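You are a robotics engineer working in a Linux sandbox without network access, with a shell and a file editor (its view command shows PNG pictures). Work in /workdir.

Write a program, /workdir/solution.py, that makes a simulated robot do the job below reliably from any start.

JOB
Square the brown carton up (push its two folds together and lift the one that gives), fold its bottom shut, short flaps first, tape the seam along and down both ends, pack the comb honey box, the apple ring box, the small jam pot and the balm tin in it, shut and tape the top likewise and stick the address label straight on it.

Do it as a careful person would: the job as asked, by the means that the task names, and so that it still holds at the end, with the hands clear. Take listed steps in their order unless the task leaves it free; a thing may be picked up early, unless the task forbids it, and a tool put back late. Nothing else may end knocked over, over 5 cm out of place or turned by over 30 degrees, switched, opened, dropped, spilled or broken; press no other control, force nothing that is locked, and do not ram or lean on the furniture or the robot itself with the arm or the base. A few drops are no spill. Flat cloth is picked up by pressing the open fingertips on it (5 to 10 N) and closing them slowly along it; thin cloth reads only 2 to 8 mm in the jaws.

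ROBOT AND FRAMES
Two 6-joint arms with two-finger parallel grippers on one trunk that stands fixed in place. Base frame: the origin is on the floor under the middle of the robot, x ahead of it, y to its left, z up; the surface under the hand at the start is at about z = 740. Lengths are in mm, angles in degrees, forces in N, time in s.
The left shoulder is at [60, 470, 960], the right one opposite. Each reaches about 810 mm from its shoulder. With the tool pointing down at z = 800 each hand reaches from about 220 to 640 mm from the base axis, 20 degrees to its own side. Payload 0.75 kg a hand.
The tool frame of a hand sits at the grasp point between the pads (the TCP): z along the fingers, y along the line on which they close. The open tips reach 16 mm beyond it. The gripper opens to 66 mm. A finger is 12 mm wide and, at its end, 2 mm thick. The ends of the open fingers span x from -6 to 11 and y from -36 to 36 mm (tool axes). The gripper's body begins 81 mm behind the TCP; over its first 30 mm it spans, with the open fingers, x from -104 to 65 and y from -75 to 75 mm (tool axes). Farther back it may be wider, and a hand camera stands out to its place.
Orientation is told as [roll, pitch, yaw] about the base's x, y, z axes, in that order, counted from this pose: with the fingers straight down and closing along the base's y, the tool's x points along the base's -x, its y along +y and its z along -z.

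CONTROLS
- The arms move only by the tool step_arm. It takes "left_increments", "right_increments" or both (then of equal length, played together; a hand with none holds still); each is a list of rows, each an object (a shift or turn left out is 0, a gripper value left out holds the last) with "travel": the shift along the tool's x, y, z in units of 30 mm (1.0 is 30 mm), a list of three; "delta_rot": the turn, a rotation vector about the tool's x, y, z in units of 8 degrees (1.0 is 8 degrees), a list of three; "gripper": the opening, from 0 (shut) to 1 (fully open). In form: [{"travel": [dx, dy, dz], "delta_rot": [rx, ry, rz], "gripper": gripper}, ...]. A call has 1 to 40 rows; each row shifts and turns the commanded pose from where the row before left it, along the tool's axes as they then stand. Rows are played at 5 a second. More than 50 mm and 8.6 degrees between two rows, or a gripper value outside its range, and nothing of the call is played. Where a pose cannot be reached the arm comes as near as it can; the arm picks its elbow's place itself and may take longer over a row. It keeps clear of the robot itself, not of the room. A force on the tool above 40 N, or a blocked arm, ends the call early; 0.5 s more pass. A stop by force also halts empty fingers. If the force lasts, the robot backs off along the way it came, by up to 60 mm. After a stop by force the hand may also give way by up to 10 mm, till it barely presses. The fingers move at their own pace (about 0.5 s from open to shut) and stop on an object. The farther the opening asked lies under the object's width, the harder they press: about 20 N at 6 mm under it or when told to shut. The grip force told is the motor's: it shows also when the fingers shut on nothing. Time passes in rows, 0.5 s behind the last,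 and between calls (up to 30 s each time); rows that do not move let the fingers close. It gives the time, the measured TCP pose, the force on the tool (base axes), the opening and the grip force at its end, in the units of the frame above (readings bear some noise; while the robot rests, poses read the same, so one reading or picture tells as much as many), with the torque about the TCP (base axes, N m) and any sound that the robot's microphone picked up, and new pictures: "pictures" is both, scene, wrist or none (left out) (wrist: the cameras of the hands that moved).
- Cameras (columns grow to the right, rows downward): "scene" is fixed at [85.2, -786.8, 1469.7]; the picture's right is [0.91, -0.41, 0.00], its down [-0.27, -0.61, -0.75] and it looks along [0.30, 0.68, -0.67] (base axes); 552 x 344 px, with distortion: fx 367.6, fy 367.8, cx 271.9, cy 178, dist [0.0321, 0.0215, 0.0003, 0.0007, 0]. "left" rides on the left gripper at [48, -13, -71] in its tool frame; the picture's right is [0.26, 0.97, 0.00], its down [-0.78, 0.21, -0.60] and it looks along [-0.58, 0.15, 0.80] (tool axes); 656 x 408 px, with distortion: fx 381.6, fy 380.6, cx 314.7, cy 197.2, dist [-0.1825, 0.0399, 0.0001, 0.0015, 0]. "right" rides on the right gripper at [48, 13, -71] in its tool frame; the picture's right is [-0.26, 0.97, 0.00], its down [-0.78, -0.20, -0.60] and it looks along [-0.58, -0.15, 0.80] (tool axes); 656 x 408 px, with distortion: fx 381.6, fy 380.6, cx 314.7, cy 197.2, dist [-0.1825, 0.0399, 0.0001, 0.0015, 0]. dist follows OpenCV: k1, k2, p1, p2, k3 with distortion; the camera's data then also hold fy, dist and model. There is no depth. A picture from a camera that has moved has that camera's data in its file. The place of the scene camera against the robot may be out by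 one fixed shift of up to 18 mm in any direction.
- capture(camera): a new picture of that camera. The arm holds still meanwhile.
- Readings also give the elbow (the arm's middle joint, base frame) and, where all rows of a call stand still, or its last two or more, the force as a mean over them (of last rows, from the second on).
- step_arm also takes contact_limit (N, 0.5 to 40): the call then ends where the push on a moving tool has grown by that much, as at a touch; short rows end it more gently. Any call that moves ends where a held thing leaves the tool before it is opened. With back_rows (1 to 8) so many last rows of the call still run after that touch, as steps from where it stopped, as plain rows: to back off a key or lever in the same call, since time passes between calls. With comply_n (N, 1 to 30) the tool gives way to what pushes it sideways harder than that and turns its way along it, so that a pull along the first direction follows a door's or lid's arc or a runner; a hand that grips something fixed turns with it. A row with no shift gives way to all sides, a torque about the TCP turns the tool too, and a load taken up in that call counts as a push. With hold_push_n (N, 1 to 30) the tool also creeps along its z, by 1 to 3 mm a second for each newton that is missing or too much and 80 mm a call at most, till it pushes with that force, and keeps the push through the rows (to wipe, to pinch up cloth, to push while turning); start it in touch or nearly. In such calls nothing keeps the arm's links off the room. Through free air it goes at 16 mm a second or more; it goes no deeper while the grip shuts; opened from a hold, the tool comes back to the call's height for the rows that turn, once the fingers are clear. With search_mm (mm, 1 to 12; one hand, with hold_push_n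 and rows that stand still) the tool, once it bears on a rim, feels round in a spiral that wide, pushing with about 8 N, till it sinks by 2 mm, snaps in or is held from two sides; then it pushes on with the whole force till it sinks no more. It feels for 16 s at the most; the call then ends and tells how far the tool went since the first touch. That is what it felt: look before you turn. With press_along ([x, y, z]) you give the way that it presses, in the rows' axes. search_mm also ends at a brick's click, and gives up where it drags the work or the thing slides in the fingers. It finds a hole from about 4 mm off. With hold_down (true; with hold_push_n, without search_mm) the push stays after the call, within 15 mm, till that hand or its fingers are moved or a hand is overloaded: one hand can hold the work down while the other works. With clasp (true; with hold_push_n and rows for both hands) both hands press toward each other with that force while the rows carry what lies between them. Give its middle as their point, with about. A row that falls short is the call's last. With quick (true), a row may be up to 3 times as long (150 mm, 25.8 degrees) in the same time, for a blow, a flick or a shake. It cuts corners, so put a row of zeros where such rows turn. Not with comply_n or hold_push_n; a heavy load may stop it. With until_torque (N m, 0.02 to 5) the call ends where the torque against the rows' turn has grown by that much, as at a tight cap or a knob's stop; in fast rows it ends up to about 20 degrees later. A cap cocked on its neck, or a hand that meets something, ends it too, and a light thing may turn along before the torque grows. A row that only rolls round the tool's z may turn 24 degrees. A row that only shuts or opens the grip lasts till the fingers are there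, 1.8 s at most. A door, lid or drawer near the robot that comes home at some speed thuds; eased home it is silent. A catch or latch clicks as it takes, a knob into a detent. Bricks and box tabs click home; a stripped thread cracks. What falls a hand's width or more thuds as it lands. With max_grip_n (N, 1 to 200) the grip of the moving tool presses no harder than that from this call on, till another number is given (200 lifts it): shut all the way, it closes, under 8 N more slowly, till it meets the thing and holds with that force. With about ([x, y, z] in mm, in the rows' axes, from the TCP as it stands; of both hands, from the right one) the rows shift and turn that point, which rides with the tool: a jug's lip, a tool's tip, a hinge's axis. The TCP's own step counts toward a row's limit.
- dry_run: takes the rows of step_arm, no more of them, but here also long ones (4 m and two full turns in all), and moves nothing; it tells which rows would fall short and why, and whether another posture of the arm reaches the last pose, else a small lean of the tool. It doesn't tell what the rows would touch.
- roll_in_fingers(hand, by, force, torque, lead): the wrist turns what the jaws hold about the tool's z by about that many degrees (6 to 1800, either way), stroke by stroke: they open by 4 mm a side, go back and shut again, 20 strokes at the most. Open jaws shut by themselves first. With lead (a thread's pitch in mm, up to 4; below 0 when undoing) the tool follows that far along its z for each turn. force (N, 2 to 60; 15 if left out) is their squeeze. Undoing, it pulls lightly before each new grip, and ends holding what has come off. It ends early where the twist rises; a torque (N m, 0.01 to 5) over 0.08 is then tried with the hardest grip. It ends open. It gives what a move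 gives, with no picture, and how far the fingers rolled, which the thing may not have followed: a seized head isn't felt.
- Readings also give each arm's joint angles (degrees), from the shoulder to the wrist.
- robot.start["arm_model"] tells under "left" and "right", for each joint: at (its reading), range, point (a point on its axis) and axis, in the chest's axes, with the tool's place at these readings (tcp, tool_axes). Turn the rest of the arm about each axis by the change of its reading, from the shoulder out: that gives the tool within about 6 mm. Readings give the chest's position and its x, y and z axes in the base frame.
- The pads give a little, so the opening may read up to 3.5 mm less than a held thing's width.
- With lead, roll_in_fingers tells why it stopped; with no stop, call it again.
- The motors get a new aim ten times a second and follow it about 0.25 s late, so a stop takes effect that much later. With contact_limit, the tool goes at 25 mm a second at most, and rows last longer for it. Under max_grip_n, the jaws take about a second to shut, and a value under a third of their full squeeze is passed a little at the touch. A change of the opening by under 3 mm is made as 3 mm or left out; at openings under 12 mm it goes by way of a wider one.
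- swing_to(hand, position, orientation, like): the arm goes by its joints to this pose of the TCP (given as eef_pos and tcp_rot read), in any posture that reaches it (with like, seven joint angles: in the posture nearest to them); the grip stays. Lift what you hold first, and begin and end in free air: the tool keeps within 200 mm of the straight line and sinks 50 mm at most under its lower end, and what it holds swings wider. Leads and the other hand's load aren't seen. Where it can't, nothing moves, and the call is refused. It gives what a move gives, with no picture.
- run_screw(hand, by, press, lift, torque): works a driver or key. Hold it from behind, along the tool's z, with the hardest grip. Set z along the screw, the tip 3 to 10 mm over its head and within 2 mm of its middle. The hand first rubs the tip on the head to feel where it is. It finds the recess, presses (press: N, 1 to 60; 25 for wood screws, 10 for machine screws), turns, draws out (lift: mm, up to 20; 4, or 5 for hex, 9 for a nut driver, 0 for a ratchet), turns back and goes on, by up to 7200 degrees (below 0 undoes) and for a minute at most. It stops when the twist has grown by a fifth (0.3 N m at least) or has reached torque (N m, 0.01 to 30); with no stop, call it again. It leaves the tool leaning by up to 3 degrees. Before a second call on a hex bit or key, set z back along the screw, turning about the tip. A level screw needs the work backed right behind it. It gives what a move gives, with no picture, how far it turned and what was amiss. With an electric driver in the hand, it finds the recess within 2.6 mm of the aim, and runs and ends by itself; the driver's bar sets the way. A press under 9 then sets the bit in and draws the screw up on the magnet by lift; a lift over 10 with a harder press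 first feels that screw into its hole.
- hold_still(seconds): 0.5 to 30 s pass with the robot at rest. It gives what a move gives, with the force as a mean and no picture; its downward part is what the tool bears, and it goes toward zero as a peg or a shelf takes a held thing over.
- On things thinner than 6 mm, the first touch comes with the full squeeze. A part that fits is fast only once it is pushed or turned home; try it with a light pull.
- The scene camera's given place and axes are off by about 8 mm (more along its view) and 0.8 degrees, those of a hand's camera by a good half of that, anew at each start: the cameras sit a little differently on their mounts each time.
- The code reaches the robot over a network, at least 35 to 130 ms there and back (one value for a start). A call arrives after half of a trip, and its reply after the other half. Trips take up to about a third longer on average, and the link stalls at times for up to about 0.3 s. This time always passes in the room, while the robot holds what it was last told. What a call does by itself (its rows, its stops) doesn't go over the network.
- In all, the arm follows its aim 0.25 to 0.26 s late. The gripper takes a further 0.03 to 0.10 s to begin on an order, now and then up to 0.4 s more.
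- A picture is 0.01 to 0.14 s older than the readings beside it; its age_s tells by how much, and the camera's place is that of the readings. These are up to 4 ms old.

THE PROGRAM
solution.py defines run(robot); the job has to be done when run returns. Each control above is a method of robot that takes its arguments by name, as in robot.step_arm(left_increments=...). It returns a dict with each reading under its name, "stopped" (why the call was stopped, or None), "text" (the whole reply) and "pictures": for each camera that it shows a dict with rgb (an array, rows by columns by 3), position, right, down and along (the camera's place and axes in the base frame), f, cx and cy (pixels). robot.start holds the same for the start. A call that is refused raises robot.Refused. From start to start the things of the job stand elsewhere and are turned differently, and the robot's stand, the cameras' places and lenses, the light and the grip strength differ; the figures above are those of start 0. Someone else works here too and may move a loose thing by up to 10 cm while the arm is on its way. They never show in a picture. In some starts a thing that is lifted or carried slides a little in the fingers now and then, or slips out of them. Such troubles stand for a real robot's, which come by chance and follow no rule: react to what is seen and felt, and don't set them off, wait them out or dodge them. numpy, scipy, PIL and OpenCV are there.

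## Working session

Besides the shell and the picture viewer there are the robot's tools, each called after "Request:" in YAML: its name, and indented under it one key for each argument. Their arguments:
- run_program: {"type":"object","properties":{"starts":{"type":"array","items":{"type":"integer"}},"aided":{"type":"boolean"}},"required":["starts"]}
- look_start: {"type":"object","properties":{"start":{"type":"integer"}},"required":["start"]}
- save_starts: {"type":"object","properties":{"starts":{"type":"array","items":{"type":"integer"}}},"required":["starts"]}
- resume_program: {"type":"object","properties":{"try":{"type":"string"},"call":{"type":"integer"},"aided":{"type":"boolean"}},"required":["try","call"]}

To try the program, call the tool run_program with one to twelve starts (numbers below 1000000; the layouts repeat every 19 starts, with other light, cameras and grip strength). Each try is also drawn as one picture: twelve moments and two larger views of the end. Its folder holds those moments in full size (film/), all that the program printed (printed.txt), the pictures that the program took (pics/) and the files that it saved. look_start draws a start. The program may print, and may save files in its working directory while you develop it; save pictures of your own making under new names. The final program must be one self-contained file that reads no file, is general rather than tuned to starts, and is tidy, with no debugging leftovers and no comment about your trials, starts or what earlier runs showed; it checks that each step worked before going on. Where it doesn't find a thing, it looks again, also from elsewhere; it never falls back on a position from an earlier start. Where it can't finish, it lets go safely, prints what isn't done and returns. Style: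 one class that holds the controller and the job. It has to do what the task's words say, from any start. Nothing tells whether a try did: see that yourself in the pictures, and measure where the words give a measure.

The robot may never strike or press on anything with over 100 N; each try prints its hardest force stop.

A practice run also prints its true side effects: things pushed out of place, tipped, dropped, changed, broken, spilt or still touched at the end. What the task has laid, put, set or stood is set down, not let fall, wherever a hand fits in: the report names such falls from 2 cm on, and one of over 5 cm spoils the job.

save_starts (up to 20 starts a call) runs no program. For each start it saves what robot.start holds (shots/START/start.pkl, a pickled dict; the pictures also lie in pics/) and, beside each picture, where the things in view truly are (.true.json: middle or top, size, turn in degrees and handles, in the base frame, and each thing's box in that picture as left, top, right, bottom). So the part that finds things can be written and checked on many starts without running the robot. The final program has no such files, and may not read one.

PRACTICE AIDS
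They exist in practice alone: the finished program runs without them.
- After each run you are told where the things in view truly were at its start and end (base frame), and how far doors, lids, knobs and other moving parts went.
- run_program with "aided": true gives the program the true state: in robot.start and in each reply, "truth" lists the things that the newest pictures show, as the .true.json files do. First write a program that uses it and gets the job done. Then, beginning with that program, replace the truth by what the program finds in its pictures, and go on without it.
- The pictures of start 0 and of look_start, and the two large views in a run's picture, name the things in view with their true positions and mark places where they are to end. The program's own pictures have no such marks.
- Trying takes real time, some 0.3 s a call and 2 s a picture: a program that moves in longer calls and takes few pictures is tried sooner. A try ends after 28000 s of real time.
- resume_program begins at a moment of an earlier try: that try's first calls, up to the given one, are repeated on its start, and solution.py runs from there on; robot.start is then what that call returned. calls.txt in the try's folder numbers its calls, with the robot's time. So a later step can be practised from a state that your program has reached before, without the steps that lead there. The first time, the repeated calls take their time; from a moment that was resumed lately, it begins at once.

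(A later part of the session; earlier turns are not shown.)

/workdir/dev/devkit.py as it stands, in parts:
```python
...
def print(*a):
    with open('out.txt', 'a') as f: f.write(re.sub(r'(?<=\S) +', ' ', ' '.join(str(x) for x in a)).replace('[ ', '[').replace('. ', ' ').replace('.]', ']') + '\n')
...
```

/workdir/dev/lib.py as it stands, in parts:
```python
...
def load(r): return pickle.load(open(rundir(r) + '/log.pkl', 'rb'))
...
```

```bash
cd /workdir; cat src/k_pack.py src/l_label.py
```

```text
    # ---------------------------------------------------------------- packing

    @staticmethod
    def good_grasp(name, place, style, up=0, opening=OPEN):
        """The pose that grips a good across its width. The style is the hand's turn, its tilt about the jaws and its shift along the good."""
        height, (swing, tilt, slide) = GOODS[name][2], style
        axes = turn(Z, place[2] + swing) @ frame(-Z, x=X)
        middle = vec(*place[:2], TABLE + max(9, height - 22) + 17 * cos(tilt) + 5 * abs(sin(tilt)) + up)
        return middle + slide * axes[:, 0], axes @ turn(Y, tilt), opening

    def grasp_room(self, hand, name, place, style):
        """How much room a hand has to take a good from a place or to set it there."""
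        own = self.things.pop(name)
        room = self.leeway(**{hand: [self.good_grasp(name, place, style, up) for up in (80, 45, 20, 0)]})
        self.things[name] = own
        return room

    @staticmethod
    def grasp_styles(name):
        boxy = GOODS[name][0] > GOODS[name][1]
        return [(swing, tilt, slide) for swing in range(0, 360, 180 if boxy else 15) for tilt in (0, 12, -12, 24, -24, 36, -36)
                for slide in ((-3, -18, 12, -32, 26) if boxy else (0,))]

    def stowing_grasp(self, name, place):
        """The right hand's roomiest upright grip on a good, the only kind that fits into the carton: room and style."""
        boxy = GOODS[name][0] > GOODS[name][1]
        return max((min(15, self.grasp_room('right', name, place, style)) - abs(wrap(place[2] + style[0] - 40)) / 200, style)
                   for style in ((swing, 0, -12 * boxy) for swing in range(0, 360, 180 if boxy else 30)))

    def good_gap(self, name, place):
        """How far a good at this place would be from the other things."""
        half = (GOODS[name][0] - GOODS[name][1]) / 2
        balls = [(*vec(*place[:2], TABLE + 15) + side * half * turn(Z, place[2])[:, 0], 34 if half else 28) for side in (-1, 1)]
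        return self.gap(np.array(balls), self.obstacles(name))

    def free_places(self, name, xs, ys):
        """Places on the table for a good, each with its distance from the other things."""
        places = [(x, y, yaw) for x in xs for y in ys for yaw in range(0, 180, 20 if GOODS[name][0] > GOODS[name][1] else 180)]
        return [(gap, place) for gap, place in ((self.good_gap(name, place), place) for place in places) if gap > 6 and self.on_table(place) > 30]

    def rated_grasps(self, name, place):
        """The grips on a good, best first: room, hand and style."""
        return sorted(((min(10, self.grasp_room(hand, name, place, style)) - abs(style[1]) / 30 - abs(style[2] + 3) / 8, hand, style)
                       for hand in HANDS for style in self.grasp_styles(name)), reverse=True)

    def plan_carry(self, name, places):
        """The roomiest way to carry a good to one of the rated places: room, hand, place and style."""
        best = -np.inf, None, None, None
        for pick_room, hand, style in self.rated_grasps(name, self.places[name])[:8]:
            for rating, (x, y, yaw) in sorted(places, reverse=True)[:20]:
                for spin in range(0, 360, 180 if GOODS[name][0] > GOODS[name][1] else 45):
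                    if min(pick_room, rating) > best[0]:
                        room = min(pick_room, rating, self.grasp_room(hand, name, (x, y, yaw + spin), style))
                        best = max(best, (room, hand, (x, y, yaw + spin), style), key=lambda plan: plan[0])
        return best

    def plan_relay(self, name):
        """How to bring a good to where the right hand can grip it upright."""
        return self.plan_carry(name, [(min(gap, self.stowing_grasp(name, place)[0]), place)
                                      for gap, place in self.free_places(name, range(295, 420, 20), range(-45, 70, 15))])

    def plan_aside(self, name):
        """How to put a good out of the way."""
        return self.plan_carry(name, [(gap / 4, place) for gap, place in self.free_places(name, range(310, 500, 30), range(150, 400, 30))])

    def pick(self, hand, name, style):
        """True if the hand has the good."""
        self.travel(hand, *self.good_grasp(name, self.places[name], style, 80))
        if not self.still_there(name, hand):
            return False
        self.move(**{hand: self.good_grasp(name, self.places[name], style, 35)}, rest=1)
        self.settle(hand, tolerance=1)
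        if not self.still_there(name, hand):
            return False
        self.move(**{hand: self.good_grasp(name, self.places[name], style)}, speed=50)
        self.grip(hand, 0, max_grip_n=9)
        if not self.has(hand, name):
            self.grip(hand, OPEN, max_grip_n=200)
            self.shift(hand, 80 * Z, speed=90)
            return False
        (position, axes), self.style = self.goal_pose(hand), style
        middle, along = self.things.pop(name)[0].mean(axis=0), turn(Z, self.places[name][2])[:, 0] * (GOODS[name][0] - GOODS[name][1]) / 2
        self.load[hand] = [(*(middle + side * along - position) @ axes, 32) for side in (-1, 1)]
        self.shift(hand, 80 * Z, speed=90)
        return self.keeps(hand, name)

    def has(self, hand, name):
        return abs(self.opening(hand) + 1.5 - GOODS[name][1]) < 5

    def keeps(self, hand, name):
        """False if the good has slipped out of the hand. It is then looked for where it may have fallen."""
        if self.opening(hand) > 15:
            return True
        self.load[hand] = []
        self.grip(hand, OPEN, max_grip_n=200)
        self.search(name)
        return False

    def set_down(self, hand, name, place, style):
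        self.travel(hand, *self.good_grasp(name, place, style, 80, 0))
        if not self.keeps(hand, name):
            return
        self.move(**{hand: self.good_grasp(name, place, style, 20, 0)})
        self.move(**{hand: self.good_grasp(name, place, style, -2, 0)}, speed=35, rest=1)
        self.grip(hand, OPEN, max_grip_n=200)
        self.load[hand] = []
        self.note(name, place)
        self.shift(hand, 80 * Z, speed=90)

    def carry(self, name, plan):
        room, hand, place, style = plan
        if room < -2:
            raise RuntimeError(f'there is no room to move the {name}')
        self.park(HANDS[hand == 'left'])
        if self.pick(hand, name, style):
            self.set_down(hand, name, place, style)

    def drag_good(self, name):
        """Slide a good that no hand can grip to a roomier place, with the finger ends pressed on its top."""
        start = self.places[name]
        least = min(3, self.good_gap(name, start) - 1)
        ends = [start + turn(Z, heading) @ X * far for heading in range(0, 360, 30) for far in (35, 60, 90)]
        ends = [end for end in ends if end[0] > min(start[0], 290) and all(self.good_gap(name, place) > least for place in np.linspace(start, end, 6))]
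        end = max(ends, key=lambda end: self.rated_grasps(name, end)[0][0] - np.linalg.norm(end - start) / 40, default=start)
        if ends and self.drag(name, vec(*start[:2], TABLE + GOODS[name][2]), end - start, 3):
            self.note(name, end)

    def relay(self, name):
        """Bring a good within the right hand's reach, after putting aside the goods that are in the way."""
        plan = self.plan_relay(name)
        if plan[0] < 1:
            self.drag_good(name)
            plan = self.plan_relay(name)
        for other in [other for other in GOODS if other in self.places and other != name]:
            if plan[0] < 3:
                solids = self.things.pop(other)
                better = self.plan_relay(name)
                self.things[other] = solids
                if better[0] > plan[0] + 1:
                    self.carry(other, self.plan_aside(other))
                    plan = self.plan_relay(name)
        self.carry(name, plan)

    def stow(self, name, end, lean):
        """Lower the held good at one end of the carton, leaning so that it comes to lie by a long wall. False if it is lost on the way."""
        _, width, height = GOODS[name]
        axes, side = turn(X, lean) @ frame(-Z, x=end * X), np.sign(lean)
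        floor = -96 + width / 2 * sin(abs(lean)) + (max(9, height - 22) + 17) * cos(lean)

        def at(aside, up, opening=None):
            return self.deck(vec(42 * end, 83 * sin(lean) + side * aside, up), axes, opening)

        self.travel('right', *at(8, 150))
        if not self.keeps('right', name):
            return False
        self.move(right=at(8, 75), rest=1)
        self.settle('right')
        self.move(right=[at(8, 28), at(-5, 14), at(-5, -20), at(3, floor + 12)], speed=50)
        self.move(right=at(5, floor - 1), speed=25, rest=1)
        self.grip('right', min(OPEN, width + 12), max_grip_n=200)
        self.load['right'] = []
        self.move(right=[at(-6, floor + 25), at(-3, 14), at(5, 28), at(5, 130)], speed=60)
        del self.places[name]
        return True

    def pack_good(self, name, end, lean):
        """True once the good is in the carton."""
        if self.stowing_grasp(name, self.places[name])[0] < 3:
            self.relay(name)
        self.park('left')
        room, style = self.stowing_grasp(name, self.places[name])
        return room > -2 and self.pick('right', name, style) and self.stow(name, end, lean)

    def pack_goods(self):
        for name, end, lean in zip(GOODS, (-1, 1, -1, 1), (25, 25, -15, -15)):
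            self.insist(self.pack_good, name, end, lean)
        self.locate(*HANDS)

    # ---------------------------------------------------------------- labelling

    def take_label(self, pitch, skew):
        """Pinch the end of the label that overhangs its feeder, and draw it off. False if the feeder has been moved."""
        x, y, heading = self.places['label feeder']

        def at(back, up, opening):
            return tip(vec(x, y, LABEL_TOP + up) - turn(Z, heading) @ X * (LABEL[0] / 2 - 12 + back), pointing(heading + skew, pitch, -90), opening)

        self.travel('left', *at(40, 10, 24))
        if not self.rehearsal and not self.still_there('label feeder', 'left'):
            return False
        self.move(at(25, 0, 24), rest=1)
        self.settle('left')
        self.move(at(0, -1, 24), speed=30, rest=1)
        self.grip('left', 0)
        self.move([at(12, 2, 0), at(40, 15, 0), at(60, 130, 0)], speed=50)
        self.label_grip = turn(Y, 27 - pitch) @ pointing(skew, pitch, -90)
        self.load['left'] = [(3, 0, 45, 25), (3, 0, 85, 30)]
        return True

    def lay_label(self, heading, pitch, flip):
        """Lay the label along the far flap, its free end first; pin it with the right hand, let go and rub it down."""
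        def left(slope, back=0, up=0, opening=0):
            reach = LABEL[0] - 12
            return self.deck(*tip(vec(LABEL[0] / 2 - reach * cos(slope) - back, 44, 5 + reach * sin(slope) + up), self.label_grip, opening))

        def right(along, up, opening=44):
            return self.deck(*tip(vec(along, 44, 3 + up), pointing(180 + heading, pitch, flip), opening, (3 + 5 * cos(flip), 0, 17)))

        def dabs(alongs, opening):
            return [right(along, up, opening) for along in alongs for up in (12, -6, -6, 12)]

        self.travel('left', *left(36, 0, 45))
        self.load['left'] = []
        self.move(left(36, 0, 12), rest=1)
        self.settle('left', tolerance=1)
        self.move([left(slope) for slope in (36, 27, 18, 9, 2)], speed=30)
        self.travel('right', *right(42, 50))
        self.move(right=dabs((42, 4), 44)[:-1], speed=40)
        self.move([left(2, 0, 4, 10), left(2, 25, 5, 10), left(2, 70, 60, 10)], speed=30)
        self.move(right=[right(4, 12)] + dabs((-28, -47), 58) + dabs((-40, 0, 40), 16) + dabs((48, 26, -4), 58) + [right(0, 70)], speed=45)

    def label_on_carton(self, shots):
        """How surely the label is seen on the carton, and by how many degrees it is askew."""
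        height = self.deck(2 * Z, Z)[0][2] - TABLE
        zones = [(height, 'white', (0, 0, 57, 38), None), (height, 'tinted', (0, 0, 63, 44), (0, 0, 57, 38))]
        score, place = self.match(shots, zones, self.deck(44 * Y, Z)[0][:2], (50, 40), self.carton_yaw() + np.arange(-24, 25.), 2.)
        return score, place[2] - self.carton_yaw()

    def stick_label(self):
        """True once the label is on the carton."""
        self.park('right')
        self.search('label feeder')
        if self.perform(self.take_label, (16, 20, 25, 30), (0, -8, 8, -16, 16, -24), touch=('label feeder',)):
            self.perform(self.lay_label, (0, 20, -20, 40, -40), (70, 55, 80), (0, 180))
            self.park('left')
            score, askew = self.label_on_carton(self.locate(*HANDS))
            if score > .5 and abs(askew) > 6:
                print(f'The label is {abs(askew):.0f} degrees askew.')
            return score > .5
        return False
```

```bash
cd /workdir/dev; cat mk.py try.sh o.sh mon.py e33.py e36.py e37.py ed.py devkit.py
```

```text
import sys, pickle, base64, glob
core = ''.join(open(f).read() for f in sorted(glob.glob('/workdir/src/*.py')))
open('/workdir/dev/core.py', 'w').write(core)
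if len(sys.argv) == 1: sys.exit()
if sys.argv[1] == 'final':
    open('/workdir/solution.py', 'w').write(core); sys.exit()
src = core + open('/workdir/dev/devkit.py').read() + '\n' + ''.join(open(f).read() for f in sys.argv[1].split(','))
states = {}
for r, name in zip(sys.argv[2::2], sys.argv[3::2]):
    d = sorted(glob.glob(f'/workdir/runs/{r}'))[0]; m = pickle.load(open(d + '/log.pkl', 'rb'))['marks'][name]
    print(d, 'call', pickle.loads(m)['_n']); states[int(d.split('start')[-1].split('_')[0])] = base64.b64encode(m).decode()
if states: src += '\nSTATE = %r.get(startno())\n' % states
compile(src, 's', 'exec')
open('/workdir/solution.py', 'w').write(src)
#!/bin/bash
# try.sh eN.py run mark [-v]: build from a mark and dry-run offline
cd /workdir/dev; o=$(python3 mk.py $1 "$2" $3) || exit; echo $o; python3 fake.py "$2" ${o##* } $4 | grep -v '^$'
#!/bin/bash
# print out.txt of the newest run(s)
n=$(ls /workdir/runs | tail -1 | cut -c1-3); for d in /workdir/runs/${1:-$n}_*; do echo "-- $d"; cut -c1-${W:-200} $d/out.txt; done
def probe(s, *a):
    if not s.rehearsal: print('  table, span', (np.array(a) - (TABLE, TABLE, 0, 0)).round(), 'F', s.force('left').round(), s.force('right').round())
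def tape_signs(s, shots):
    r = np.ones(16) if fake() else CartonJob.tape_signs(s, shots); print('  tape', ' '.join('-' if np.isnan(x) else f'{100 * x:.0f}' for x in r)); return r
def label_on_carton(s, shots):
    r = (1, 0) if fake() else CartonJob.label_on_carton(s, shots); t = s.T.get('address label'); m, R = tcarton(s)[:2]
    print('  label', np.round(r, 2), 'true', t and ((s.true(t['centre']) - m) @ R).round(), t and wrap(t['yaw'] + s.gyaw - np.degrees(np.arctan2(R[1, 0], R[0, 0])), 90), t and t['tilt']); return r
def still_there(s, name, hand):
    if fake(): return True
    r = CartonJob.still_there(s, name, hand)
    if not r: print(f'  #{s.robot.n} not there:', name)
    return r
def gun_in_hand(s):
    if fake(): return
    s.look('scene', 'right'); t = s.T['red tape gun']; p, R = s.pose('right'); G = R @ GUN_GRIP[1].T
    print('  gun in hand', (GUN_GRIP[0] + (s.true(t['centre']) - p) @ G).round(), (GUN_GRIP[0] + (s.true(t['handles'][0]) - p) @ G).round(), 'g', s.opening('right'), 'old' * (t['_n'] != s.robot.n))
def take_gun(s):
    r = CartonJob.take_gun(s)
    if r: gun_in_hand(s)
    return r
def put_gun_down(s): gun_in_hand(s); CartonJob.put_gun_down(s)
def roll(s, *spots, **k):
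    r = CartonJob.roll(s, *spots, **k)
    if not s.rehearsal:
        (p, R), (p0, R0) = s.pose('right'), s.goal_pose('right'); a = (ROLLER - s.in_hand[0]) @ s.in_hand[1]
        s.lags = getattr(s, 'lags', '') + ' ' + ','.join(f'{x:.0f}' for x in (p + R @ a - p0 - R0 @ a) @ s.deck(Z, np.eye(3))[1])
        if spots[-1][0] == 80: print('  lags', s.lags); s.lags = ''
    return r
def stow(s, name, *a):
    r = CartonJob.stow(s, name, *a)
    if not fake(): s.look('scene', 'right'); t = s.T[name]; m, R = tcarton(s)[:2]; print(f'  #{s.robot.n} stowed', name, r, ((s.true(t['centre']) - m) @ R).round(), 'tilt', t['tilt'])
    return r
def drag(s, name, spot, shift, press, spin=0): print(f'  #{s.robot.n} drag', name, shift.round(), round(spin)); return CartonJob.drag(s, name, spot, shift, press, spin)
def carry(s, name, plan): print(f'  #{s.robot.n} carry', name, round(plan[0]), plan[1:]); return CartonJob.carry(s, name, plan)
for f in (probe, tape_signs, label_on_carton, still_there, take_gun, put_gun_down, roll, stow, drag, carry): setattr(Dev, f.__name__, f)
def marked(*names):
    for n in names:
        def f(s, *a, _n=n, _f=getattr(Dev, n), **k):
            r = _f(s, *a, **k)
            if not s.rehearsal: s.mark(next(_n + x for x in ('', '2', '3', '4', '5', '6', '7', '8', '9', 'x') if _n + x not in s.marks or x == 'x'))
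            return r
        f.__name__ = n; setattr(Dev, n, f)
def setup(s, crutch=True):
    s.show = ''; s.quiet = True; s.crutch = crutch; marked('lay_gun_ready', 'open_up', 'shut_flaps', 'take_gun', 'lay_down', 'pack_good', 'take_label')
if fake():
    def grip(s, h, o, **k):
        f = traceback.extract_stack()[-2].name
        return CartonJob.grip(s, h, {'grip_gun': 22, 'pick': 50}.get(f, o) if o == 0 else o, **k)
    Dev.grip = grip; Dev.has = Dev.keeps = lambda *a: True
    Dev.feel_down = lambda s, *h: [TABLE] * len(h)
def exp(s):
    setup(s); steps(s); s.let_go()
def regrip(s):
    c, G = truegun(s); o, D = deckof(s); o2, D2 = s.deck(0 * Z, np.eye(3))[:2]; c, G = o2 + D2 @ D.T @ (c - o), D2 @ D.T @ G
    tp, tR = s.pose('right'); new = G.T @ (tp - c), G.T @ tR
    print('  regrip', (new[0] - s.in_hand[0]).round(), turn_vector(new[1] @ s.in_hand[1].T).round()); s.in_hand = new
def hold_seam(s, skew):
    def at(press): return s.deck(*tip(vec(-80, 0, 2 - press), pointing(skew, 30), 50, (8, 0, 17)))
    s.travel('left', *at(-80)); s.move([at(-55)]); s.move(at(32), speed=45); s.note_carton(s.with_flaps(90, 90, 90, 90))
def start_tape(s, lean):
    s.travel('right', *s.roller(165, 45, lean + 12))
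    s.roll((152, -31, lean), rest=1)
    s.settle('right')
    s.roll((110, -31, lean), (112, -6, lean), (110, -33, lean), speed=30)
    s.roll((113, -6, lean), speed=30)
    s.roll((140, -2, lean + 1), (138, 18, lean + 4), (124, 26, lean + 5), (110, 22, lean + 5), (110, 2, lean + 3, -8), (0, 2, 15, -8), speed=40)
    s.shift('left', 60 * Z)
Dev.hold_seam = hold_seam; Dev.start_tape = start_tape
def exp(s):
    setup(s); Dev.roll = fine_roll
    s.shift('left', 90 * Z, speed=70); s.note_carton(s.with_flaps(52, 88, 52, 88))
    s.travel('right', *s.roller(60, 100, 15), rest=2)
    for el in (15, 40, 28): s.view('left', s.deck(vec(40, 0, 80), Z)[0], s.carton_yaw() + 180, el, 380); s.look('scene'); print(s.robot.n)
    s.park('left'); s.look('scene')
    if not fake(): regrip(s)
    s.roll((60, 100, 15), (-60, 100, 18), (-125, 90, 34), (60, 100, 15))
    s.perform(s.hold_seam, (-12, -17, -7, -22, -27, 7, 12, 17, 22)); s.mark('held')
    s.perform(s.start_tape, (12, 16, 8, 4)); s.mark('half')
    s.perform(s.end_tape, s.holds(), (47, 44, 50))
    s.park('left'); s.put_gun_down(); s.tape_signs(s.locate(*HANDS))
def open_carton(self, left_shift, left_spin, right_shift, right_spin, higher):
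    if self.rehearsal: return CartonJob.open_carton(self, left_shift, left_spin, right_shift, right_spin, higher)
    s = self; along, across = self.carton.axes.T[:2]
    (x, y, _), first = self.carton.middle - along * WIDTH / 2 * cos(self.carton.square), self.carton.square
    table = [TABLE, TABLE]; print(left_shift, left_spin, right_shift, right_spin)
    def at(side, out, up, slant=1.):
        shift, spin = (left_shift, left_spin) if side > 0 else (right_shift, right_spin)
        lean, opening = 5 + slant * (14.5 + abs(spin) / 4), 0 if spin else 30 - abs(shift) / 2
        axes = frame(along * side * sin(lean) - Z * cos(lean), x=along * side) @ turn(Z, spin)
        return tip(vec(x, y, table[side < 0] + up) + out * along + shift * across, axes, opening, (8, -2 * np.sign(spin), 17))
    def arc(angle, gap=0):
        early = max(0, 1 - angle / 60)
        return (at(1, 3 * early - 119 - gap, 0), at(-1, 120 + WIDTH * cos(angle) - 11 * early + gap, WIDTH * sin(angle) + (8.5 + higher) * early - 4, early))
    def edge(h): p, R = s.pose(h); return p + R @ vec(8, 0, 17)
    for hand, pose in zip(HANDS, (at(1, -140, 90), at(-1, 302, 90))): self.travel(hand, *pose)
    self.move(at(1, -140, 28), at(-1, 302, 28), rest=1); self.settle(*HANDS)
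    self.move(at(1, -140, 13), at(-1, 302, 13), speed=30, rest=1)
    table = self.feel_down(*HANDS); print(np.array(table) - TABLE)
    for higher in (-2, -3.5, -5, -6.5, -8, -.5):
        self.move(at(1, -133, 2), arc(first, 26)[1], speed=30, rest=1)
        self.settle('right', tolerance=.7); d0 = edge('right')[2] - table[1]
        self.move(*arc(first), speed=20, rest=1); d1 = edge('right')[2] - table[1]; w = np.linalg.norm(edge('right') - edge('left')); F = s.force('right') @ along
        self.move_both([arc(first + angle) for angle in (4, 10, 16, 22)], speed=25, rest=1, pictures='both')
        print(f'h{higher} d {d0:.1f} -> {d1:.1f} span {w:.0f} F{F:.0f} -> W{s.W():.0f} span', round(np.linalg.norm(edge('right') - edge('left'))), round(s.force('right') @ along), ((s.tc()[0] - s.carton.middle) @ s.carton.axes).round())
        self.move_both([arc(first + 12, 3), arc(first + 4, 6), arc(first + 2, 26)], speed=30)
Dev.open_carton = open_carton
def exp(s):
    setup(s); shifts, spins = (0, 15, -15, 30, -30), (0, 20, -20, 35, -35)
    s.perform(s.open_carton, shifts, spins, shifts, spins, [0])
def sub(p, *pairs):
    p = '/workdir/src/' + p; s = open(p).read()
    for a, b in zip(pairs[::2], pairs[1::2]):
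        assert a in s, (p, a); s = s.replace(a, b)
    open(p, 'w').write(s)
def cut(p, a, b, new):
    p = '/workdir/src/' + p; s = open(p).read(); i = s.index(a); j = s.index(b, i + 1) if b else len(s)
    open(p, 'w').write(s[:i] + new + s[j:])

import pickle, base64, os, time, traceback
np.set_printoptions(precision=1, suppress=True, linewidth=220)
def print(*a):
    with open('out.txt', 'a') as f: f.write(re.sub(r'(?<=\S) +', ' ', ' '.join(str(x) for x in a)).replace('[ ', '[').replace('. ', ' ').replace('.]', ']') + '\n')
def startno(): return int(os.getcwd().split('start')[-1].split('_')[0].split('/')[0])
def cs(a): return np.cos(np.radians(a))
def sn(a): return np.sin(np.radians(a))
def RPY(*a): return Rotation.from_euler('xyz', a, degrees=True).as_matrix() @ TOOL_DOWN
class Proxy:
    def __init__(s, robot): s.r = robot; s.start = robot.start; s.Refused = robot.Refused; s.n = 0; s.log = []; s.T = {}; s.note(robot.start, 'start', {}, 0); s.job = None
    def note(s, rep, name, kw, inc=1):
        s.n += inc
        for t in rep.get('truth') or []: s.T[t['name'].replace('brown carton ', '')] = {**t, '_n': s.n}
        s.log.append(dict(n=s.n, call=name, kw={k: (len(v) if k.endswith('ments') else v) for k, v in kw.items()}, rep={k: v for k, v in rep.items() if k not in ('pictures', 'truth', 'arm_model')}, T=dict(s.T)))
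        for c, p in (rep.get('pictures') or {}).items(): cv2.imwrite(f'c{s.n:03d}_{c}.png', p['rgb'][..., ::-1])
        return rep
    def __getattr__(s, name): return lambda **kw: s.note(getattr(s.r, name)(**kw), name, kw)
class Dev(CartonJob):
    show = ''; gyaw = 0; gauge = np.zeros(3)
    def __init__(s, robot):
        s.shots = []; s.marks = {}
        if not STATE: super().__init__(Proxy(robot))
        else:
            s.robot = Proxy(robot)
            st = pickle.loads(base64.b64decode(STATE)); s.robot.n = st.pop('_n'); s.robot.T = {**{k: {**t, '_n': -1} for k, t in st.pop('_T').items()}, **s.robot.T}; s.__dict__.update(st)
            s.reading.update(robot.start); s.__dict__.setdefault('load', {h: [] for h in HANDS}); s.__dict__.setdefault('in_hand', None); s.rehearsal = None
            s.stand = s.boxes([block((-300, 150), (-620, 620), (700, 805)), block((-160, -40), (-60, 60), (800, 1800))])
    @property
    def T(s): return s.robot.T
    def mark(s, name):
        st = {k: v for k, v in s.__dict__.items() if k not in ('robot', 'shots', 'marks', 'reading', 'tc')}
        st['reading'] = {k: v for k, v in s.reading.items() if k not in ('pictures', 'truth', 'arm_model', 'text')}
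        s.marks[name] = pickle.dumps({**st, '_n': s.robot.n, '_T': s.T}); print(f'== {name} #{s.robot.n} {s.reading["clock"]:.0f}s cpu{time.process_time():.0f}')
    def develop(s, *a):
        s.shots.append(dict(args=(a[0], {**a[1], 'rgb': None}, *a[2:]), n=s.robot.n, T=dict(s.T))); return super().develop(*a)
    def W(s):
        c = [(T['_n'], 180 - T['now'] if k == 'back wall' else T['now']) for k, T in s.T.items() if k.endswith(' wall')]
        return 65.4 if fake() and max(c)[1] > 132 else round(max(c)[1], 1)
    def status(s):
        T = s.T; o = ''
        if 'C' in s.show and 'brown carton' in T: t = T['brown carton']; m, R = s.tc()[:2]; o += f"C{m.round().astype(int)} y{np.degrees(np.arctan2(R[1, 0], R[0, 0])):.0f} t{np.degrees(np.arccos(np.abs(R[2]).max())):.0f} W{s.W():.0f} "
        if 'G' in s.show and 'red tape gun' in T: t = T['red tape gun']; o += f"G{t['centre']} y{t['yaw']} t{t['tilt']} h{t['handles'][0]} "
        for e in ('bottom', 'top'):
            if e[0] in s.show: o += e[0] + '[' + ' '.join(f"{w[0]}{T[f'{w} {e} flap']['now']:.0f}" for w in ('left', 'right', 'front', 'back') if f'{w} {e} flap' in T) + '] '
        return o
    def anchor(s, h):
        s.why = s.reading.get('stopped') or ' '.join(l[30:] for l in s.reading['text'].split('\n') if 'out of reach' in l) or getattr(s, 'why', None); super().anchor(h)
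    def play(s, tracks, **kw):
        if s.rehearsal: return s.rehearse_rows(tracks)
        s.why = None; n0 = len(s.robot.log); ok = super().play(tracks, **kw); s.why = s.why or next((x["rep"]["stopped"][8:60] for x in s.robot.log[n0:] if x["rep"].get("stopped")), None); L = s.reading; o = f"#{s.robot.n} {L['clock']:.0f}s "
        s.robot.log[-1].update(aim=dict(s.aim), goal=dict(s.goal), drift=dict(s.drift), trim=dict(s.trim), offset=dict(s.offset), tracks={h: np.array([t[0] for t in tr]) for h, tr in tracks.items()})
        for h in tracks:
            p = s.pose(h)[0]; o += f"{h[0].upper()}{p.round().astype(int)} e{(p - s.goal_pose(h)[0]).round().astype(int)} F{s.force(h).round().astype(int)} g{s.opening(h):.0f} "
        o = ' '.join((o + (s.status() if kw.get('pictures') else '')).replace('.0,', ',').replace('.0]', ']').replace('.0 ', ' ').split()).replace('[ ', '[')
        extra = [l for l in L['text'].split('\n') if any(w in l for w in ('short', 'sound', 'clear of', 'slid', 'left the'))]
        if ok and getattr(s, 'quiet', 0) and not extra and not (s.why and 'held thing' not in s.why): return ok
        print(o + (f" STOP {s.why[:110]}" if s.why else '') + (' ' + ' '.join(extra)[:160] if extra else '')); return ok
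    def calibrate(s, shots):
        c = super().calibrate(shots); t = s.T.get('brown carton')
        if t and c is not None: s.gyaw = c[2] - t['yaw']; s.gauge = vec(*c[:2], 0) - turn(Z, s.gyaw) @ vec(*t['centre'][:2], 0)
        print('flat', c, s.quality); return c
    def tplace(s, name):
        t = s.T.get({'tape gun': 'red tape gun', 'label feeder': 'address label'}.get(name, name))
        if not t: return None
        p = np.r_[s.true(t['centre'])[:2], t['yaw'] + s.gyaw + 90 * (name in ('label feeder', 'leaflet'))]
        return p - 107 * turn(Z, p[2])[:, 0] * (name == 'leaflet')
    def sight(s, name, shots, near=None):
        if fake(): return 1, s.places[name].copy()
        score, p = super().sight(name, shots, near); t = s.tplace(name); e = None if t is None else np.r_[(p - t)[:2], wrap((p - t)[2], 180) * (name not in ('balm tin', 'small jam pot'))]
        if score < .55 or (e is not None and np.abs(e).max() > (25 if name == 'leaflet' else 4.5)) or not getattr(s, 'quiet', 0): print(f'  #{s.robot.n} find {name} {score:.2f}', p.round(), 'err', None if e is None else e.round())
        return score, p
    def true(s, p): return turn(Z, s.gyaw) @ vec(*p) + s.gauge
    def tpose(s, name): t = s.T[name]; return s.true(t['centre']), turn(Z, t['yaw'] + s.gyaw)
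    def tc(s):
        """true carton: middle, axes, square, flaps"""
        T = s.T; sides = ('front', 'right', 'back', 'left'); sq = s.W()
        fl = np.array([[T.get(f'{w} {e} flap', {}).get('now', 0) for w in sides] for e in ('bottom', 'top')])
        so = s.carton_solids(vec(0, 0, 0), np.eye(3), sq, fl); names = [n for w in sides for n in ('brown carton' if w == 'front' else w + ' wall', w + ' bottom flap', w + ' top flap')]
        for back in (0, 1, 2, 3, 5, 99):
            top = max(T[n]['_n'] for n in names if n in T); use = [(x.mean(0), s.true(T[n]['centre'])) for n, x in zip(names, so) if n in T and T[n]['_n'] >= top - back]
            if len(use) > 3: break
        a, b = map(np.array, zip(*use)); R = Rotation.align_vectors(b - b.mean(0), a - a.mean(0))[0].as_matrix()
        return b.mean(0) - R @ a.mean(0), R, sq, fl
    def pc(s):
        m, R, sq, fl = s.tc(); s.things['carton'] = s.carton_solids(m, R, sq, fl); print(f'   carton {m.round()} yaw {np.degrees(np.arctan2(R[1, 0], R[0, 0])):.1f} v {R[:, 1].round(2).tolist()} sq {sq} flaps(f r b l) {fl.round().astype(int).tolist()}'); return m, R, sq, fl
    def best_style(s, action, *c, **k):
        t = time.process_time(); r = super().best_style(action, *c, **k); print(f'  {action.__name__} room {r[0]:.0f} {[x for x in r[1] if np.isscalar(x)]}') if r[0] < 6 or not getattr(s, 'quiet', 0) else 0; return r
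    def go(s, left=None, right=None, **kw):
        s.move_joints(*[None if t is None else [inverse(h, *w[:2]) for w in (t if isinstance(t, list) else [t])] for h, t in zip(HANDS, (left, right))], **kw)
    def peek(s, h, eye, target, up=None, off=10):
        best = None; d = unit(vec(*target) - eye)
        for a in range(0, 360, 10):
            R = frame(d, y=vec(.01, .02, 1)) @ turn(Z, a) @ turn(X, -off) @ s.mount[h][1].T; q = inverse(h, eye - R @ s.mount[h][0], R)
            if joint_margin(q) > 6:
                c = np.abs(q - s.goal[h])[3:].sum() + 4 * max(0, 900 - min(x[:, 2].min() for x in s.hand_solids(h, q, 66)))
                if best is None or c < best[0]: best = c, q
        if best is None: return print('no view')
        s.move_joints(**{h: best[1]}, opening=OPEN); return s.look(h)[0]
    def dump(s):
        pickle.dump(dict(log=s.robot.log, marks=s.marks, shots=s.shots, mount=s.mount, balance=s.balance, offset=s.offset, mount_error=s.mount_error), open('log.pkl', 'wb'))
STATE = None
def run(robot):
    s = Dev(robot)
    try: exp(s)
    except Exception: print(traceback.format_exc()[-1200:])
    finally: s.dump()

def fake(): return 'fake' in os.getcwd()
def why(s, **poses):
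    o = {}; B = []
    for h, p in poses.items():
        q = inverse(h, *p[:2])
        if q is None: o[h] = None; continue
        b = s.arm_balls(h, q, (p[2] if len(p) > 2 and p[2] is not None else s.opening(h))); B.append(b)
        o[h] = dict(q=q.round().astype(int).tolist(), stand=round(s.gap(b, s.stand) - 38), **{k: (round(s.gap(b[:8], s.boxes(v))), round(s.gap(b[8:], s.boxes(v)))) for k, v in s.things.items() if s.gap(b, s.boxes(v)) < 30})
    if len(B) == 2: d = np.linalg.norm(B[0][:, None, :3] - B[1][None, :, :3], axis=2) - B[0][:, 3:] - B[1][:, 3]; o['apart'] = round(d.min()), tuple(int(x) for x in np.unravel_index(d.argmin(), d.shape))
    print(o)
def tcarton(s):
    m, R, sq, fl = s.tc()
    if abs(R[2, 1]) > .8:
        u = R[:, 0] * (1 if R[1, 0] < 0 else -1)
        if R[1, 0] > 0: fl = fl[:, [2, 3, 0, 1]]
        if R[2, 1] > 0: fl = fl[::-1][:, [2, 1, 0, 3]]; sq = 180 - sq
        u = unit(u * (1, 1, 0)); R = np.column_stack([u, -Z, np.cross(Z, u)])
    return m, R, sq, fl
def fit_carton(s, shots, guess):
    if fake(): return 999, 999, guess
    r = CartonJob.fit_carton(s, shots, guess); s.fits = getattr(s, 'fits', []) + [r[:2]]; return r
def locate(s, *a, **k):
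    s.fits = []; old = s.carton
    try: shots = CartonJob.locate(s, *a, **k); o = ''
    except RuntimeError as e:
        if not getattr(s, 'crutch', 0) or 'should be' not in str(e): print(s.fits); raise
        shots = []; o = 'LOST'
    c = s.carton; o += f'  #{s.robot.n} carton {c.middle[:2].round().astype(int)} y{s.carton_yaw():.0f} sq{c.square:.0f} ' + ' '.join(f'{a}/{b}' for a, b in s.fits)
    if 'brown carton' in s.T and not fake():
        m, R, sq, fl = tcarton(s); e = np.r_[c.middle - m, wrap(s.carton_yaw() - np.degrees(np.arctan2(R[1, 0], R[0, 0]))), c.square - sq]
        if np.abs(e).max() > 3.5: o += f' err{e.round().astype(int)}'
        if np.abs(fl - c.flaps).max() > 8 or ((fl > 8) & (fl < 86)).any(): o += f' {c.flaps[0].round().astype(int)} true{fl.round().astype(int).ravel()}'
        if getattr(s, 'crutch', 0) and (np.abs(e).max() > 9 or 'LOST' in o): s.note_carton(s.shape(m, R, sq, np.where(fl > 85, 90, fl))); o += ' CRUTCH'
    print(' '.join(o.split()).replace('[ ', '[')); return shots
Dev.fit_carton = fit_carton; Dev.locate = locate
def marked(*names):
    for n in names:
        def f(s, *a, _n=n, **k):
            r = getattr(CartonJob, _n)(s, *a, **k)
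            if not s.rehearsal: s.mark(next(_n + x for x in ('', '2', '3', '4', '5', '6', '7', '8', '9', 'x') if _n + x not in s.marks or x == 'x'))
            return r
        f.__name__ = n; setattr(Dev, n, f)
STEPS = ['square_carton', 'shut_and_tape_bottom', 'turn_carton_over', 'pack_goods', 'shut_and_tape_top', 'put_gun_back', 'label_carton']
def steps(s, first=STEPS[0], last=STEPS[-1]):
    for n in STEPS[STEPS.index(first):STEPS.index(last) + 1]: getattr(s, n)(); s.mark(n)
def trace(s, *names):
    """carton pose after each move"""
    base = CartonJob.move
    def move(s, *a, **k):
        if s.rehearsal or names and not any(f.name in names for f in traceback.extract_stack()): return base(s, *a, **k)
        q = s.quiet; r = base(s, *a, **k); s.look('scene'); m, R, sq, fl = s.tc(); u = R[:, 0] * -np.sign(R[1, 0]); line = next(f.lineno for f in traceback.extract_stack()[::-1] if f.name not in ('move', 'move_both', 'shift', 'roll', '<lambda>'))
        print(f' #{s.robot.n}', m.round().astype(int), f'{np.degrees(np.arctan2(u[1], u[0])):.1f} sq{sq:.0f}', fl[int(R[2, 1] > 0)].round().astype(int), *[h[0] + str((s.pose(h)[0] - s.goal_pose(h)[0]).round().astype(int)) + f'{np.linalg.norm(s.force(h)):.0f}N' for h in HANDS]); return r
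    Dev.move = move
Dev.trace = trace
```

```bash
cd /workdir/dev; cat t58.py tg.py; python3 - <<'E'
import pickle,glob
for d in glob.glob('/workdir/runs/062_*'):
    L=pickle.load(open(d+'/log.pkl','rb'))['log']
    for x in L:
        if x['rep'].get('heard'): print(x['n'], repr(x['rep']['heard']))
E
cat /workdir/runs/062_*/out.txt | cut -c1-220; cat flow.py fake.py
```

```text
from lib import *
# sounds during taping, with the roller's true deck position where known
for d in sorted(glob.glob('/workdir/runs/' + sys.argv[1])):
    try: D = pickle.load(open(d + '/log.pkl', 'rb'))
    except Exception: continue
    o = ''; last = -99
    for x in D['log']:
        m = re.search(r'heard: (.*)', x['rep'].get('text', ''))
        if m:
            ws = [w.strip() for w in m[1].split(',')]
            if x['n'] - last > 8: o += f"\n   #{x['n']}:"; first = x['n']
            o += f" +{x['n'] - first}" + ''.join({'rip': 'r', 'snap': 'S'}.get(w, '<' + w + '>') for w in ws); last = x['n']
    print(d[-11:], o)
def deckof(s):
    m, R = tcarton(s)[:2]; u = R[:, 0]; return m + 51 * Z, np.column_stack([u, np.cross(Z, u), Z])
def truegun(s):
    from scipy.optimize import least_squares
    t = s.T['red tape gun']; c = s.true(t['centre']); h = s.true(t['handles'][0]); tp, tR = s.pose('right'); G0 = tR @ s.in_hand[1].T
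    def f(r):
        G = turn(r, 1) @ G0
        return np.r_[c + G @ vec(-94, -17, 0) - h, 1.5 * (np.degrees(np.arccos(np.clip(G[2, 2], -1, 1))) - t['tilt']), .1 * r]
    return c, turn(least_squares(f, np.zeros(3)).x, 1) @ G0
def heard(s, n0):
    return ''.join({'rip': 'r', 'snap': 'S'}.get(w.strip(), w) for x in s.robot.log[n0:] for m in [re.search(r'heard: (.*)', x['rep'].get('text', ''))] if m for w in m[1].split(','))
def fine_roll(s, *spots, **k):
    if s.rehearsal or fake(): return CartonJob.roll(s, *spots, **k)
    for sp in spots:
        n0 = len(s.robot.log); r = CartonJob.roll(s, sp, pictures='scene', **k); c, G = truegun(s); o, D = deckof(s); Gd = D.T @ G
        (p, R), (p0, R0) = s.pose('right'), s.goal_pose('right'); a = (ROLLER - s.in_hand[0]) @ s.in_hand[1]
        print(f'  #{s.robot.n}', np.array(sp).round(), 'true', (D.T @ (c + G @ ROLLER - o)).round(), f'lean {np.degrees(np.arctan2(Gd[0, 0], -Gd[2, 0])):.0f} yaw {np.degrees(np.arcsin(Gd[0, 2])):.0f} roll {np.degrees(np.arcsin(Gd[2, 2])):.0f}',
              'lag', ((p + R @ a - p0 - R0 @ a) @ s.deck(Z, np.eye(3))[1]).round(), 'F', (s.force('right') @ D).round(), 'C', (o - s.deck(0 * Z, Z)[0]).round()[:2], tcarton(s)[3][0].round(), heard(s, n0), 'old' * (s.T['red tape gun']['_n'] != s.robot.n))
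    return r
127 'rip'
128 'rip'
129 'rip'
130 'rip'
135 'rip'
136 'rip, rip'
140 'rip, rip'
141 'rip, rip'
145 'rip'
146 'rip, snap'
147 'rip'
148 'rip, snap'
111
113
115
  regrip [-2 -2 3] [-0 -3 -0]
  #118 [60 100 15] true [58 -1 102] lean 15 yaw 1 roll -0 lag [-3 -0 1] F [5 -8 -13] C [-1 1] [52 88 52 88] 
  #119 [-60 100 18] true [-63 2 101] lean 17 yaw 0 roll 0 lag [-3 1 -0] F [10 -7 -13] C [-1 1] [52 88 52 88] 
  #120 [-125 90 34] true [-129 1 90] lean 33 yaw 0 roll -0 lag [-4 0 -1] F [17 -9 -14] C [-1 1] [52 88 52 88] 
  #121 [60 100 15] true [54 1 100] lean 14 yaw 1 roll -0 lag [-5 1 0] F [-7 8 3] C [-1 1] [52 88 52 88] 
== held #124 359s cpu1
  #126 [152 -31 16] true [149 2 -29] lean 15 yaw 0 roll -0 lag [-2 1 1] F [-4 10 -1] C [-3 1] [90 90 90 90] 
  #127 [110 -31 16] true [135 3 -26] lean 21 yaw 0 roll 0 lag [19 -0 3] F [10 -7 -10] C [-3 1] [90 90 90 90] r 
  #128 [112 -6 16] true [136 3 -6] lean 21 yaw 0 roll 0 lag [13 -0 0] F [4 1 -11] C [-4 3] [90 90 90 90] r 
  #129 [110 -33 16] true [137 5 -25] lean 22 yaw -1 roll -1 lag [17 1 6] F [6 -0 2] C [-3 1] [90 90 90 90] r 
  #130 [113 -6 16] true [137 7 -6] lean 21 yaw -0 roll -1 lag [13 -1 -1] F [4 1 -11] C [-3 1] [90 90 90 90] r 
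  #131 [140 -2 17] true [141 10 -1] lean 18 yaw -0 roll -2 lag [-5 2 0] F [-4 9 -1] C [-3 1] [90 90 90 90] 
  #132 [138 18 20] true [137 8 19] lean 20 yaw -0 roll -2 lag [-5 1 1] F [4 -6 -9] C [-3 1] [90 90 90 90] 
  #133 [124 26 21] true [126 8 27] lean 22 yaw 0 roll -2 lag [-4 0 -0] F [5 -6 -9] C [-3 1] [90 90 90 90] 
  #134 [110 22 21] true [111 7 24] lean 22 yaw 0 roll -2 lag [-3 -1 2] F [6 -6 -10] C [-3 1] [90 90 90 90] 
  #135 [110 2 19 -8] true [111 5 14] lean 20 yaw 1 roll -3 lag [-4 5 12] F [-6 8 6] C [-3 1] [90 90 90 90] r 
  #136 [0 2 15 -8] true [8 4 14] lean 17 yaw 0 roll -3 lag [3 6 11] F [7 -5 -1] C [-3 1] [90 90 90 90] rr 
== half #137 385s cpu2
  #140 [-60 2 18] true [-55 12 14] lean 20 yaw -0 roll -3 lag [2 6 11] F [6 -6 1] C [-2 -1] [90 90 90 90] rr 
  #141 [-112 4 28] true [-106 8 14] lean 30 yaw 1 roll -2 lag [2 3 9] F [13 -6 -6] C [-2 -1] [90 90 90 90] rr 
  #142 [-122 22 34] true [-126 3 22] lean 34 yaw 1 roll -1 lag [-5 -2 -1] F [15 -8 -10] C [-2 -1] [90 90 90 90] 
  #143 [-142 18 40] true [-141 2 18] lean 41 yaw 0 roll -1 lag [-3 -2 -2] F [19 -9 -11] C [-2 -1] [90 90 90 90] 
  #144 [-150 -6 44] true [-152 4 -6] lean 44 yaw 1 roll -1 lag [-4 -1 -2] F [20 -8 -10] C [-2 -1] [90 90 90 90] 
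  #145 [-110 -6 44] true [-135 2 -14] lean 42 yaw -3 roll -2 lag [-21 -3 -10] F [-23 8 -1] C [5 -3] [90 90 90 90] r 
  #146 [-110 -30 44] true [-136 0 -29] lean 42 yaw -3 roll -2 lag [-21 -4 -1] F [-19 3 5] C [5 -3] [90 90 90 90] rS 
  #147 [-110 -2 44] true [-137 1 -9] lean 41 yaw -3 roll -2 lag [-21 -4 -8] F [-2 -1 -11] C [5 -4] [90 90 90 90] r 
  #148 [-110 -30 44] true [-136 -0 -29] lean 42 yaw -3 roll -2 lag [-21 -3 -1] F [-19 4 6] C [6 -4] [90 90 90 90] rS 
  #149 [-148 -28 44] true [-157 2 -29] lean 44 yaw -4 roll -1 lag [-4 -3 -2] F [16 -8 -9] C [6 -4] [90 90 90 90] 
  #150 [-148 -5 42] true [-158 1 -8] lean 42 yaw -4 roll -1 lag [-4 -2 -4] F [1 0 -9] C [6 -4] [90 90 90 90] 
  #151 [-142 30 32] true [-150 5 25] lean 32 yaw -3 roll -1 lag [-4 -0 -5] F [-3 1 -8] C [6 -4] [90 90 90 90] 
  #152 [-110 110 15] true [-119 4 109] lean 15 yaw -4 roll -1 lag [-4 1 -1] F [-10 7 3] C [6 -4] [90 90 90 90] 
  #153 [80 130 15] true [70 -4 129] lean 15 yaw -4 roll -1 lag [-6 2 -1] F [-5 9 5] C [6 -4] [90 90 90 90] 
  gun in hand [3 0 -3] [-91 -17 2] g 21.8 
#166 carton [376 -193] y-68 sq90 312/373
  tape 32 32 33 33 33 33 33 32 32 32 32 32 19 17 - -
"""whole flow on the kinematic mock, per layout"""
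import os; os.environ['OMP_NUM_THREADS'] = '1'
from mock import *
from multiprocessing import Pool
class Flow(Mock):
    def __init__(s, k):
        super().__init__(); s.jump = False; s.in_hand = None; s.places = {}; s.out = []; L = LAY[k]; s.mount = load('054_start18')['mount']
        s.goal = {h: vec(*SURVEY[h][-1]) for h in HANDS}; s.table = np.float32([[215, -830], [900, -830], [900, 420], [215, 420]])
        for n in PATTERNS:
            t = L.get({'tape gun': 'red tape gun', 'label feeder': 'address label'}.get(n, n))
            if t is None: t = dict(centre=[450, -620, 0], yaw=0) if n == 'tape gun' else dict(centre=[740, -280, 0], yaw=-90)
            p = np.r_[t['centre'][:2], t['yaw'] + 90 * (n in ('label feeder', 'leaflet'))]; s.note(n, p - 107 * turn(Z, p[2])[:, 0] * (n == 'leaflet'))
        s.note_carton(s.lying(*L['brown carton']['centre'][:2], L['brown carton']['yaw'], 2)); s.gun_home = None
    def look(s, *a): return []
    def shot(s, n): return None
    def sight(s, name, shots, near=None): return 1, s.places[name].copy()
    def drag(s, n, p, d, k, w=0): s.out.append(f"drag:{n}{d.round()}{w:.0f}"); return super().drag(n, p, d, k, w)
    def feel_down(s, *h):
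        r = s.rehearsal; s.rehearsal = True; o = super().feel_down(*h); s.rehearsal = r; return o
    def fit_carton(s, shots, guess): return 999, 999, guess
    def nudge(s, *a):
        if not s.rehearsal: s.out.append('nudge')
        super().nudge(*a)
    def slide_gun(s, p):
        if np.abs(s.places['tape gun'] - p).max() > 12: s.out.append(f'slide{p.round().astype(int)}')
        return super().slide_gun(p)
    def pose(s, h): return s.goal_pose(h)
    def has(s, *a): return True
    def keeps(s, *a): return True
    def tape_signs(s, shots): return np.ones(16)
    def find_things(s): return True
    def label_on_carton(s, shots): return 1, 0
    def view(s, h, *a):
        r = super().view(h, *a)
        if not r: s.out.append(f'noview:{h}')
        return r
    def grip(s, h, o, **k): return super().grip(h, 22 if o == 0 and sys._getframe(1).f_code.co_name == 'grip_gun' else o, **k)
    def best_style(s, action, *c, **k):
        r = super().best_style(action, *c, **k)
        if r[0] < 1.5: s.out.append(f'{action.__name__}={r[0]:.0f}')
        return r
def one(k):
    cv2.setNumThreads(1); s = Flow(k); t = time.process_time()
    for n in ['square_carton', 'shut_and_tape_bottom', 'turn_carton_over', 'pack_goods', 'shut_and_tape_top', 'put_gun_back', 'label_carton'][:int(os.environ.get('N', 7))]:
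        try: getattr(s, n)()
        except RuntimeError as e: s.out.append(f'FAIL {n} {e} {[f.name for f in traceback.extract_tb(e.__traceback__)][2:5]}'); break
        w = ' '.join(x for x in s.worst().split() if int(x.split('=')[-1].split('@')[0]) < -1) if False else s.worst2()
        if w: s.out.append(f'[{n}: {w}]')
    return f'{k}: ' + ' '.join(s.out) + f' {time.process_time() - t:.0f}s'
def worst2(s):
    import re
    return ' '.join(f'{a.strip()}={b}@{c}' for a, b, c in re.findall(r'([^=]+)=(-?\d+)@(\S+)', s.worst()) if int(b) < -4 * ('apart' in a) and not any(x in c for x in ('pick', 'take_', '_gun', 'set_down', 'drag', 'still')))
Flow.worst2 = worst2
if __name__ == '__main__':
    for o in Pool(2).imap(one, [int(a) for a in sys.argv[1:]] or range(19)): print(o, flush=True)
"""kinematic dry run of solution.py: python3 fake.py runglob call"""
import sys, os, pickle, glob, numpy as np, cv2, runpy, shutil
from core import *
d = sorted(glob.glob('/workdir/runs/' + sys.argv[1]))[0]; D = pickle.load(open(d + '/log.pkl', 'rb')); L = [l for l in D['log'] if l['n'] == int(sys.argv[2])][0]
k = d.split('start')[-1]; w = f'/tmp/fake_start{k}'; shutil.rmtree(w, ignore_errors=True); os.makedirs(w); os.chdir(w)
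pics = {x['args'][0]: x['args'][1] for x in pickle.load(open('/workdir/runs/011_start24/log.pkl', 'rb'))['shots']}
for x in [x for x in D["shots"] if x["args"][1]["rgb"] is not None]:
    if x['n'] <= L['n'] or x['args'][0] not in pics: pics[x['args'][0]] = x['args'][1]
class Robot:
    class Refused(Exception): pass
    def __init__(s):
        s.r = dict(L['rep']); s.r['pictures'] = pics; s.r['text'] = ''; s.r['stopped'] = None; s.start = dict(s.r)
        s.P = {h: (vec(*s.r[h + '_eef_pos']), Rotation.from_euler('xyz', s.r[h + '_tcp_rot'], degrees=True).as_matrix() @ TOOL_DOWN) for h in HANDS}
        if 'aim' in L: s.P = dict(L['aim'])
    def out(s):
        for h in HANDS:
            q = inverse(h, *s.P[h], vec(*s.r[h + '_joint angles'])[[0, 1, 3, 4, 5, 6]]); q = q - CartonJob.lead(SimpleNamespace(in_hand=None), h, q, 0); p, R = forward(h, q)
            s.r[h + '_eef_pos'] = p.tolist(); s.r[h + '_tcp_rot'] = Rotation.from_matrix(R @ TOOL_DOWN).as_euler('xyz', degrees=True).tolist(); s.r[h + '_joint angles'] = list(np.insert(q, 2, 0))
        return dict(s.r)
    def step_arm(s, **kw):
        for h in HANDS:
            for row in kw.get(h + '_increments', []):
                p, R = s.P[h]; s.P[h] = p + R @ vec(*row['travel']) * 30, R @ turn(vec(*row.get('delta_rot', (0, 0, 0))), 8)
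                if 'gripper' in row: s.r[h + '_grip_width'] = row['gripper'] * 66
        s.r['clock'] += .5 + .2 * max(len(kw.get(h + '_increments', [])) for h in HANDS); return s.out()
    def swing_to(s, hand, position, orientation, like=None):
        s.P[hand] = vec(*position), Rotation.from_euler('xyz', orientation, degrees=True).as_matrix() @ TOOL_DOWN; return s.out()
    def __getattr__(s, n): return lambda **kw: s.out()
runpy.run_path('/workdir/solution.py')['run'](Robot())
print(''.join(l[:200] for l in open('out.txt') if not l.startswith('#') or '-v' in sys.argv))
```

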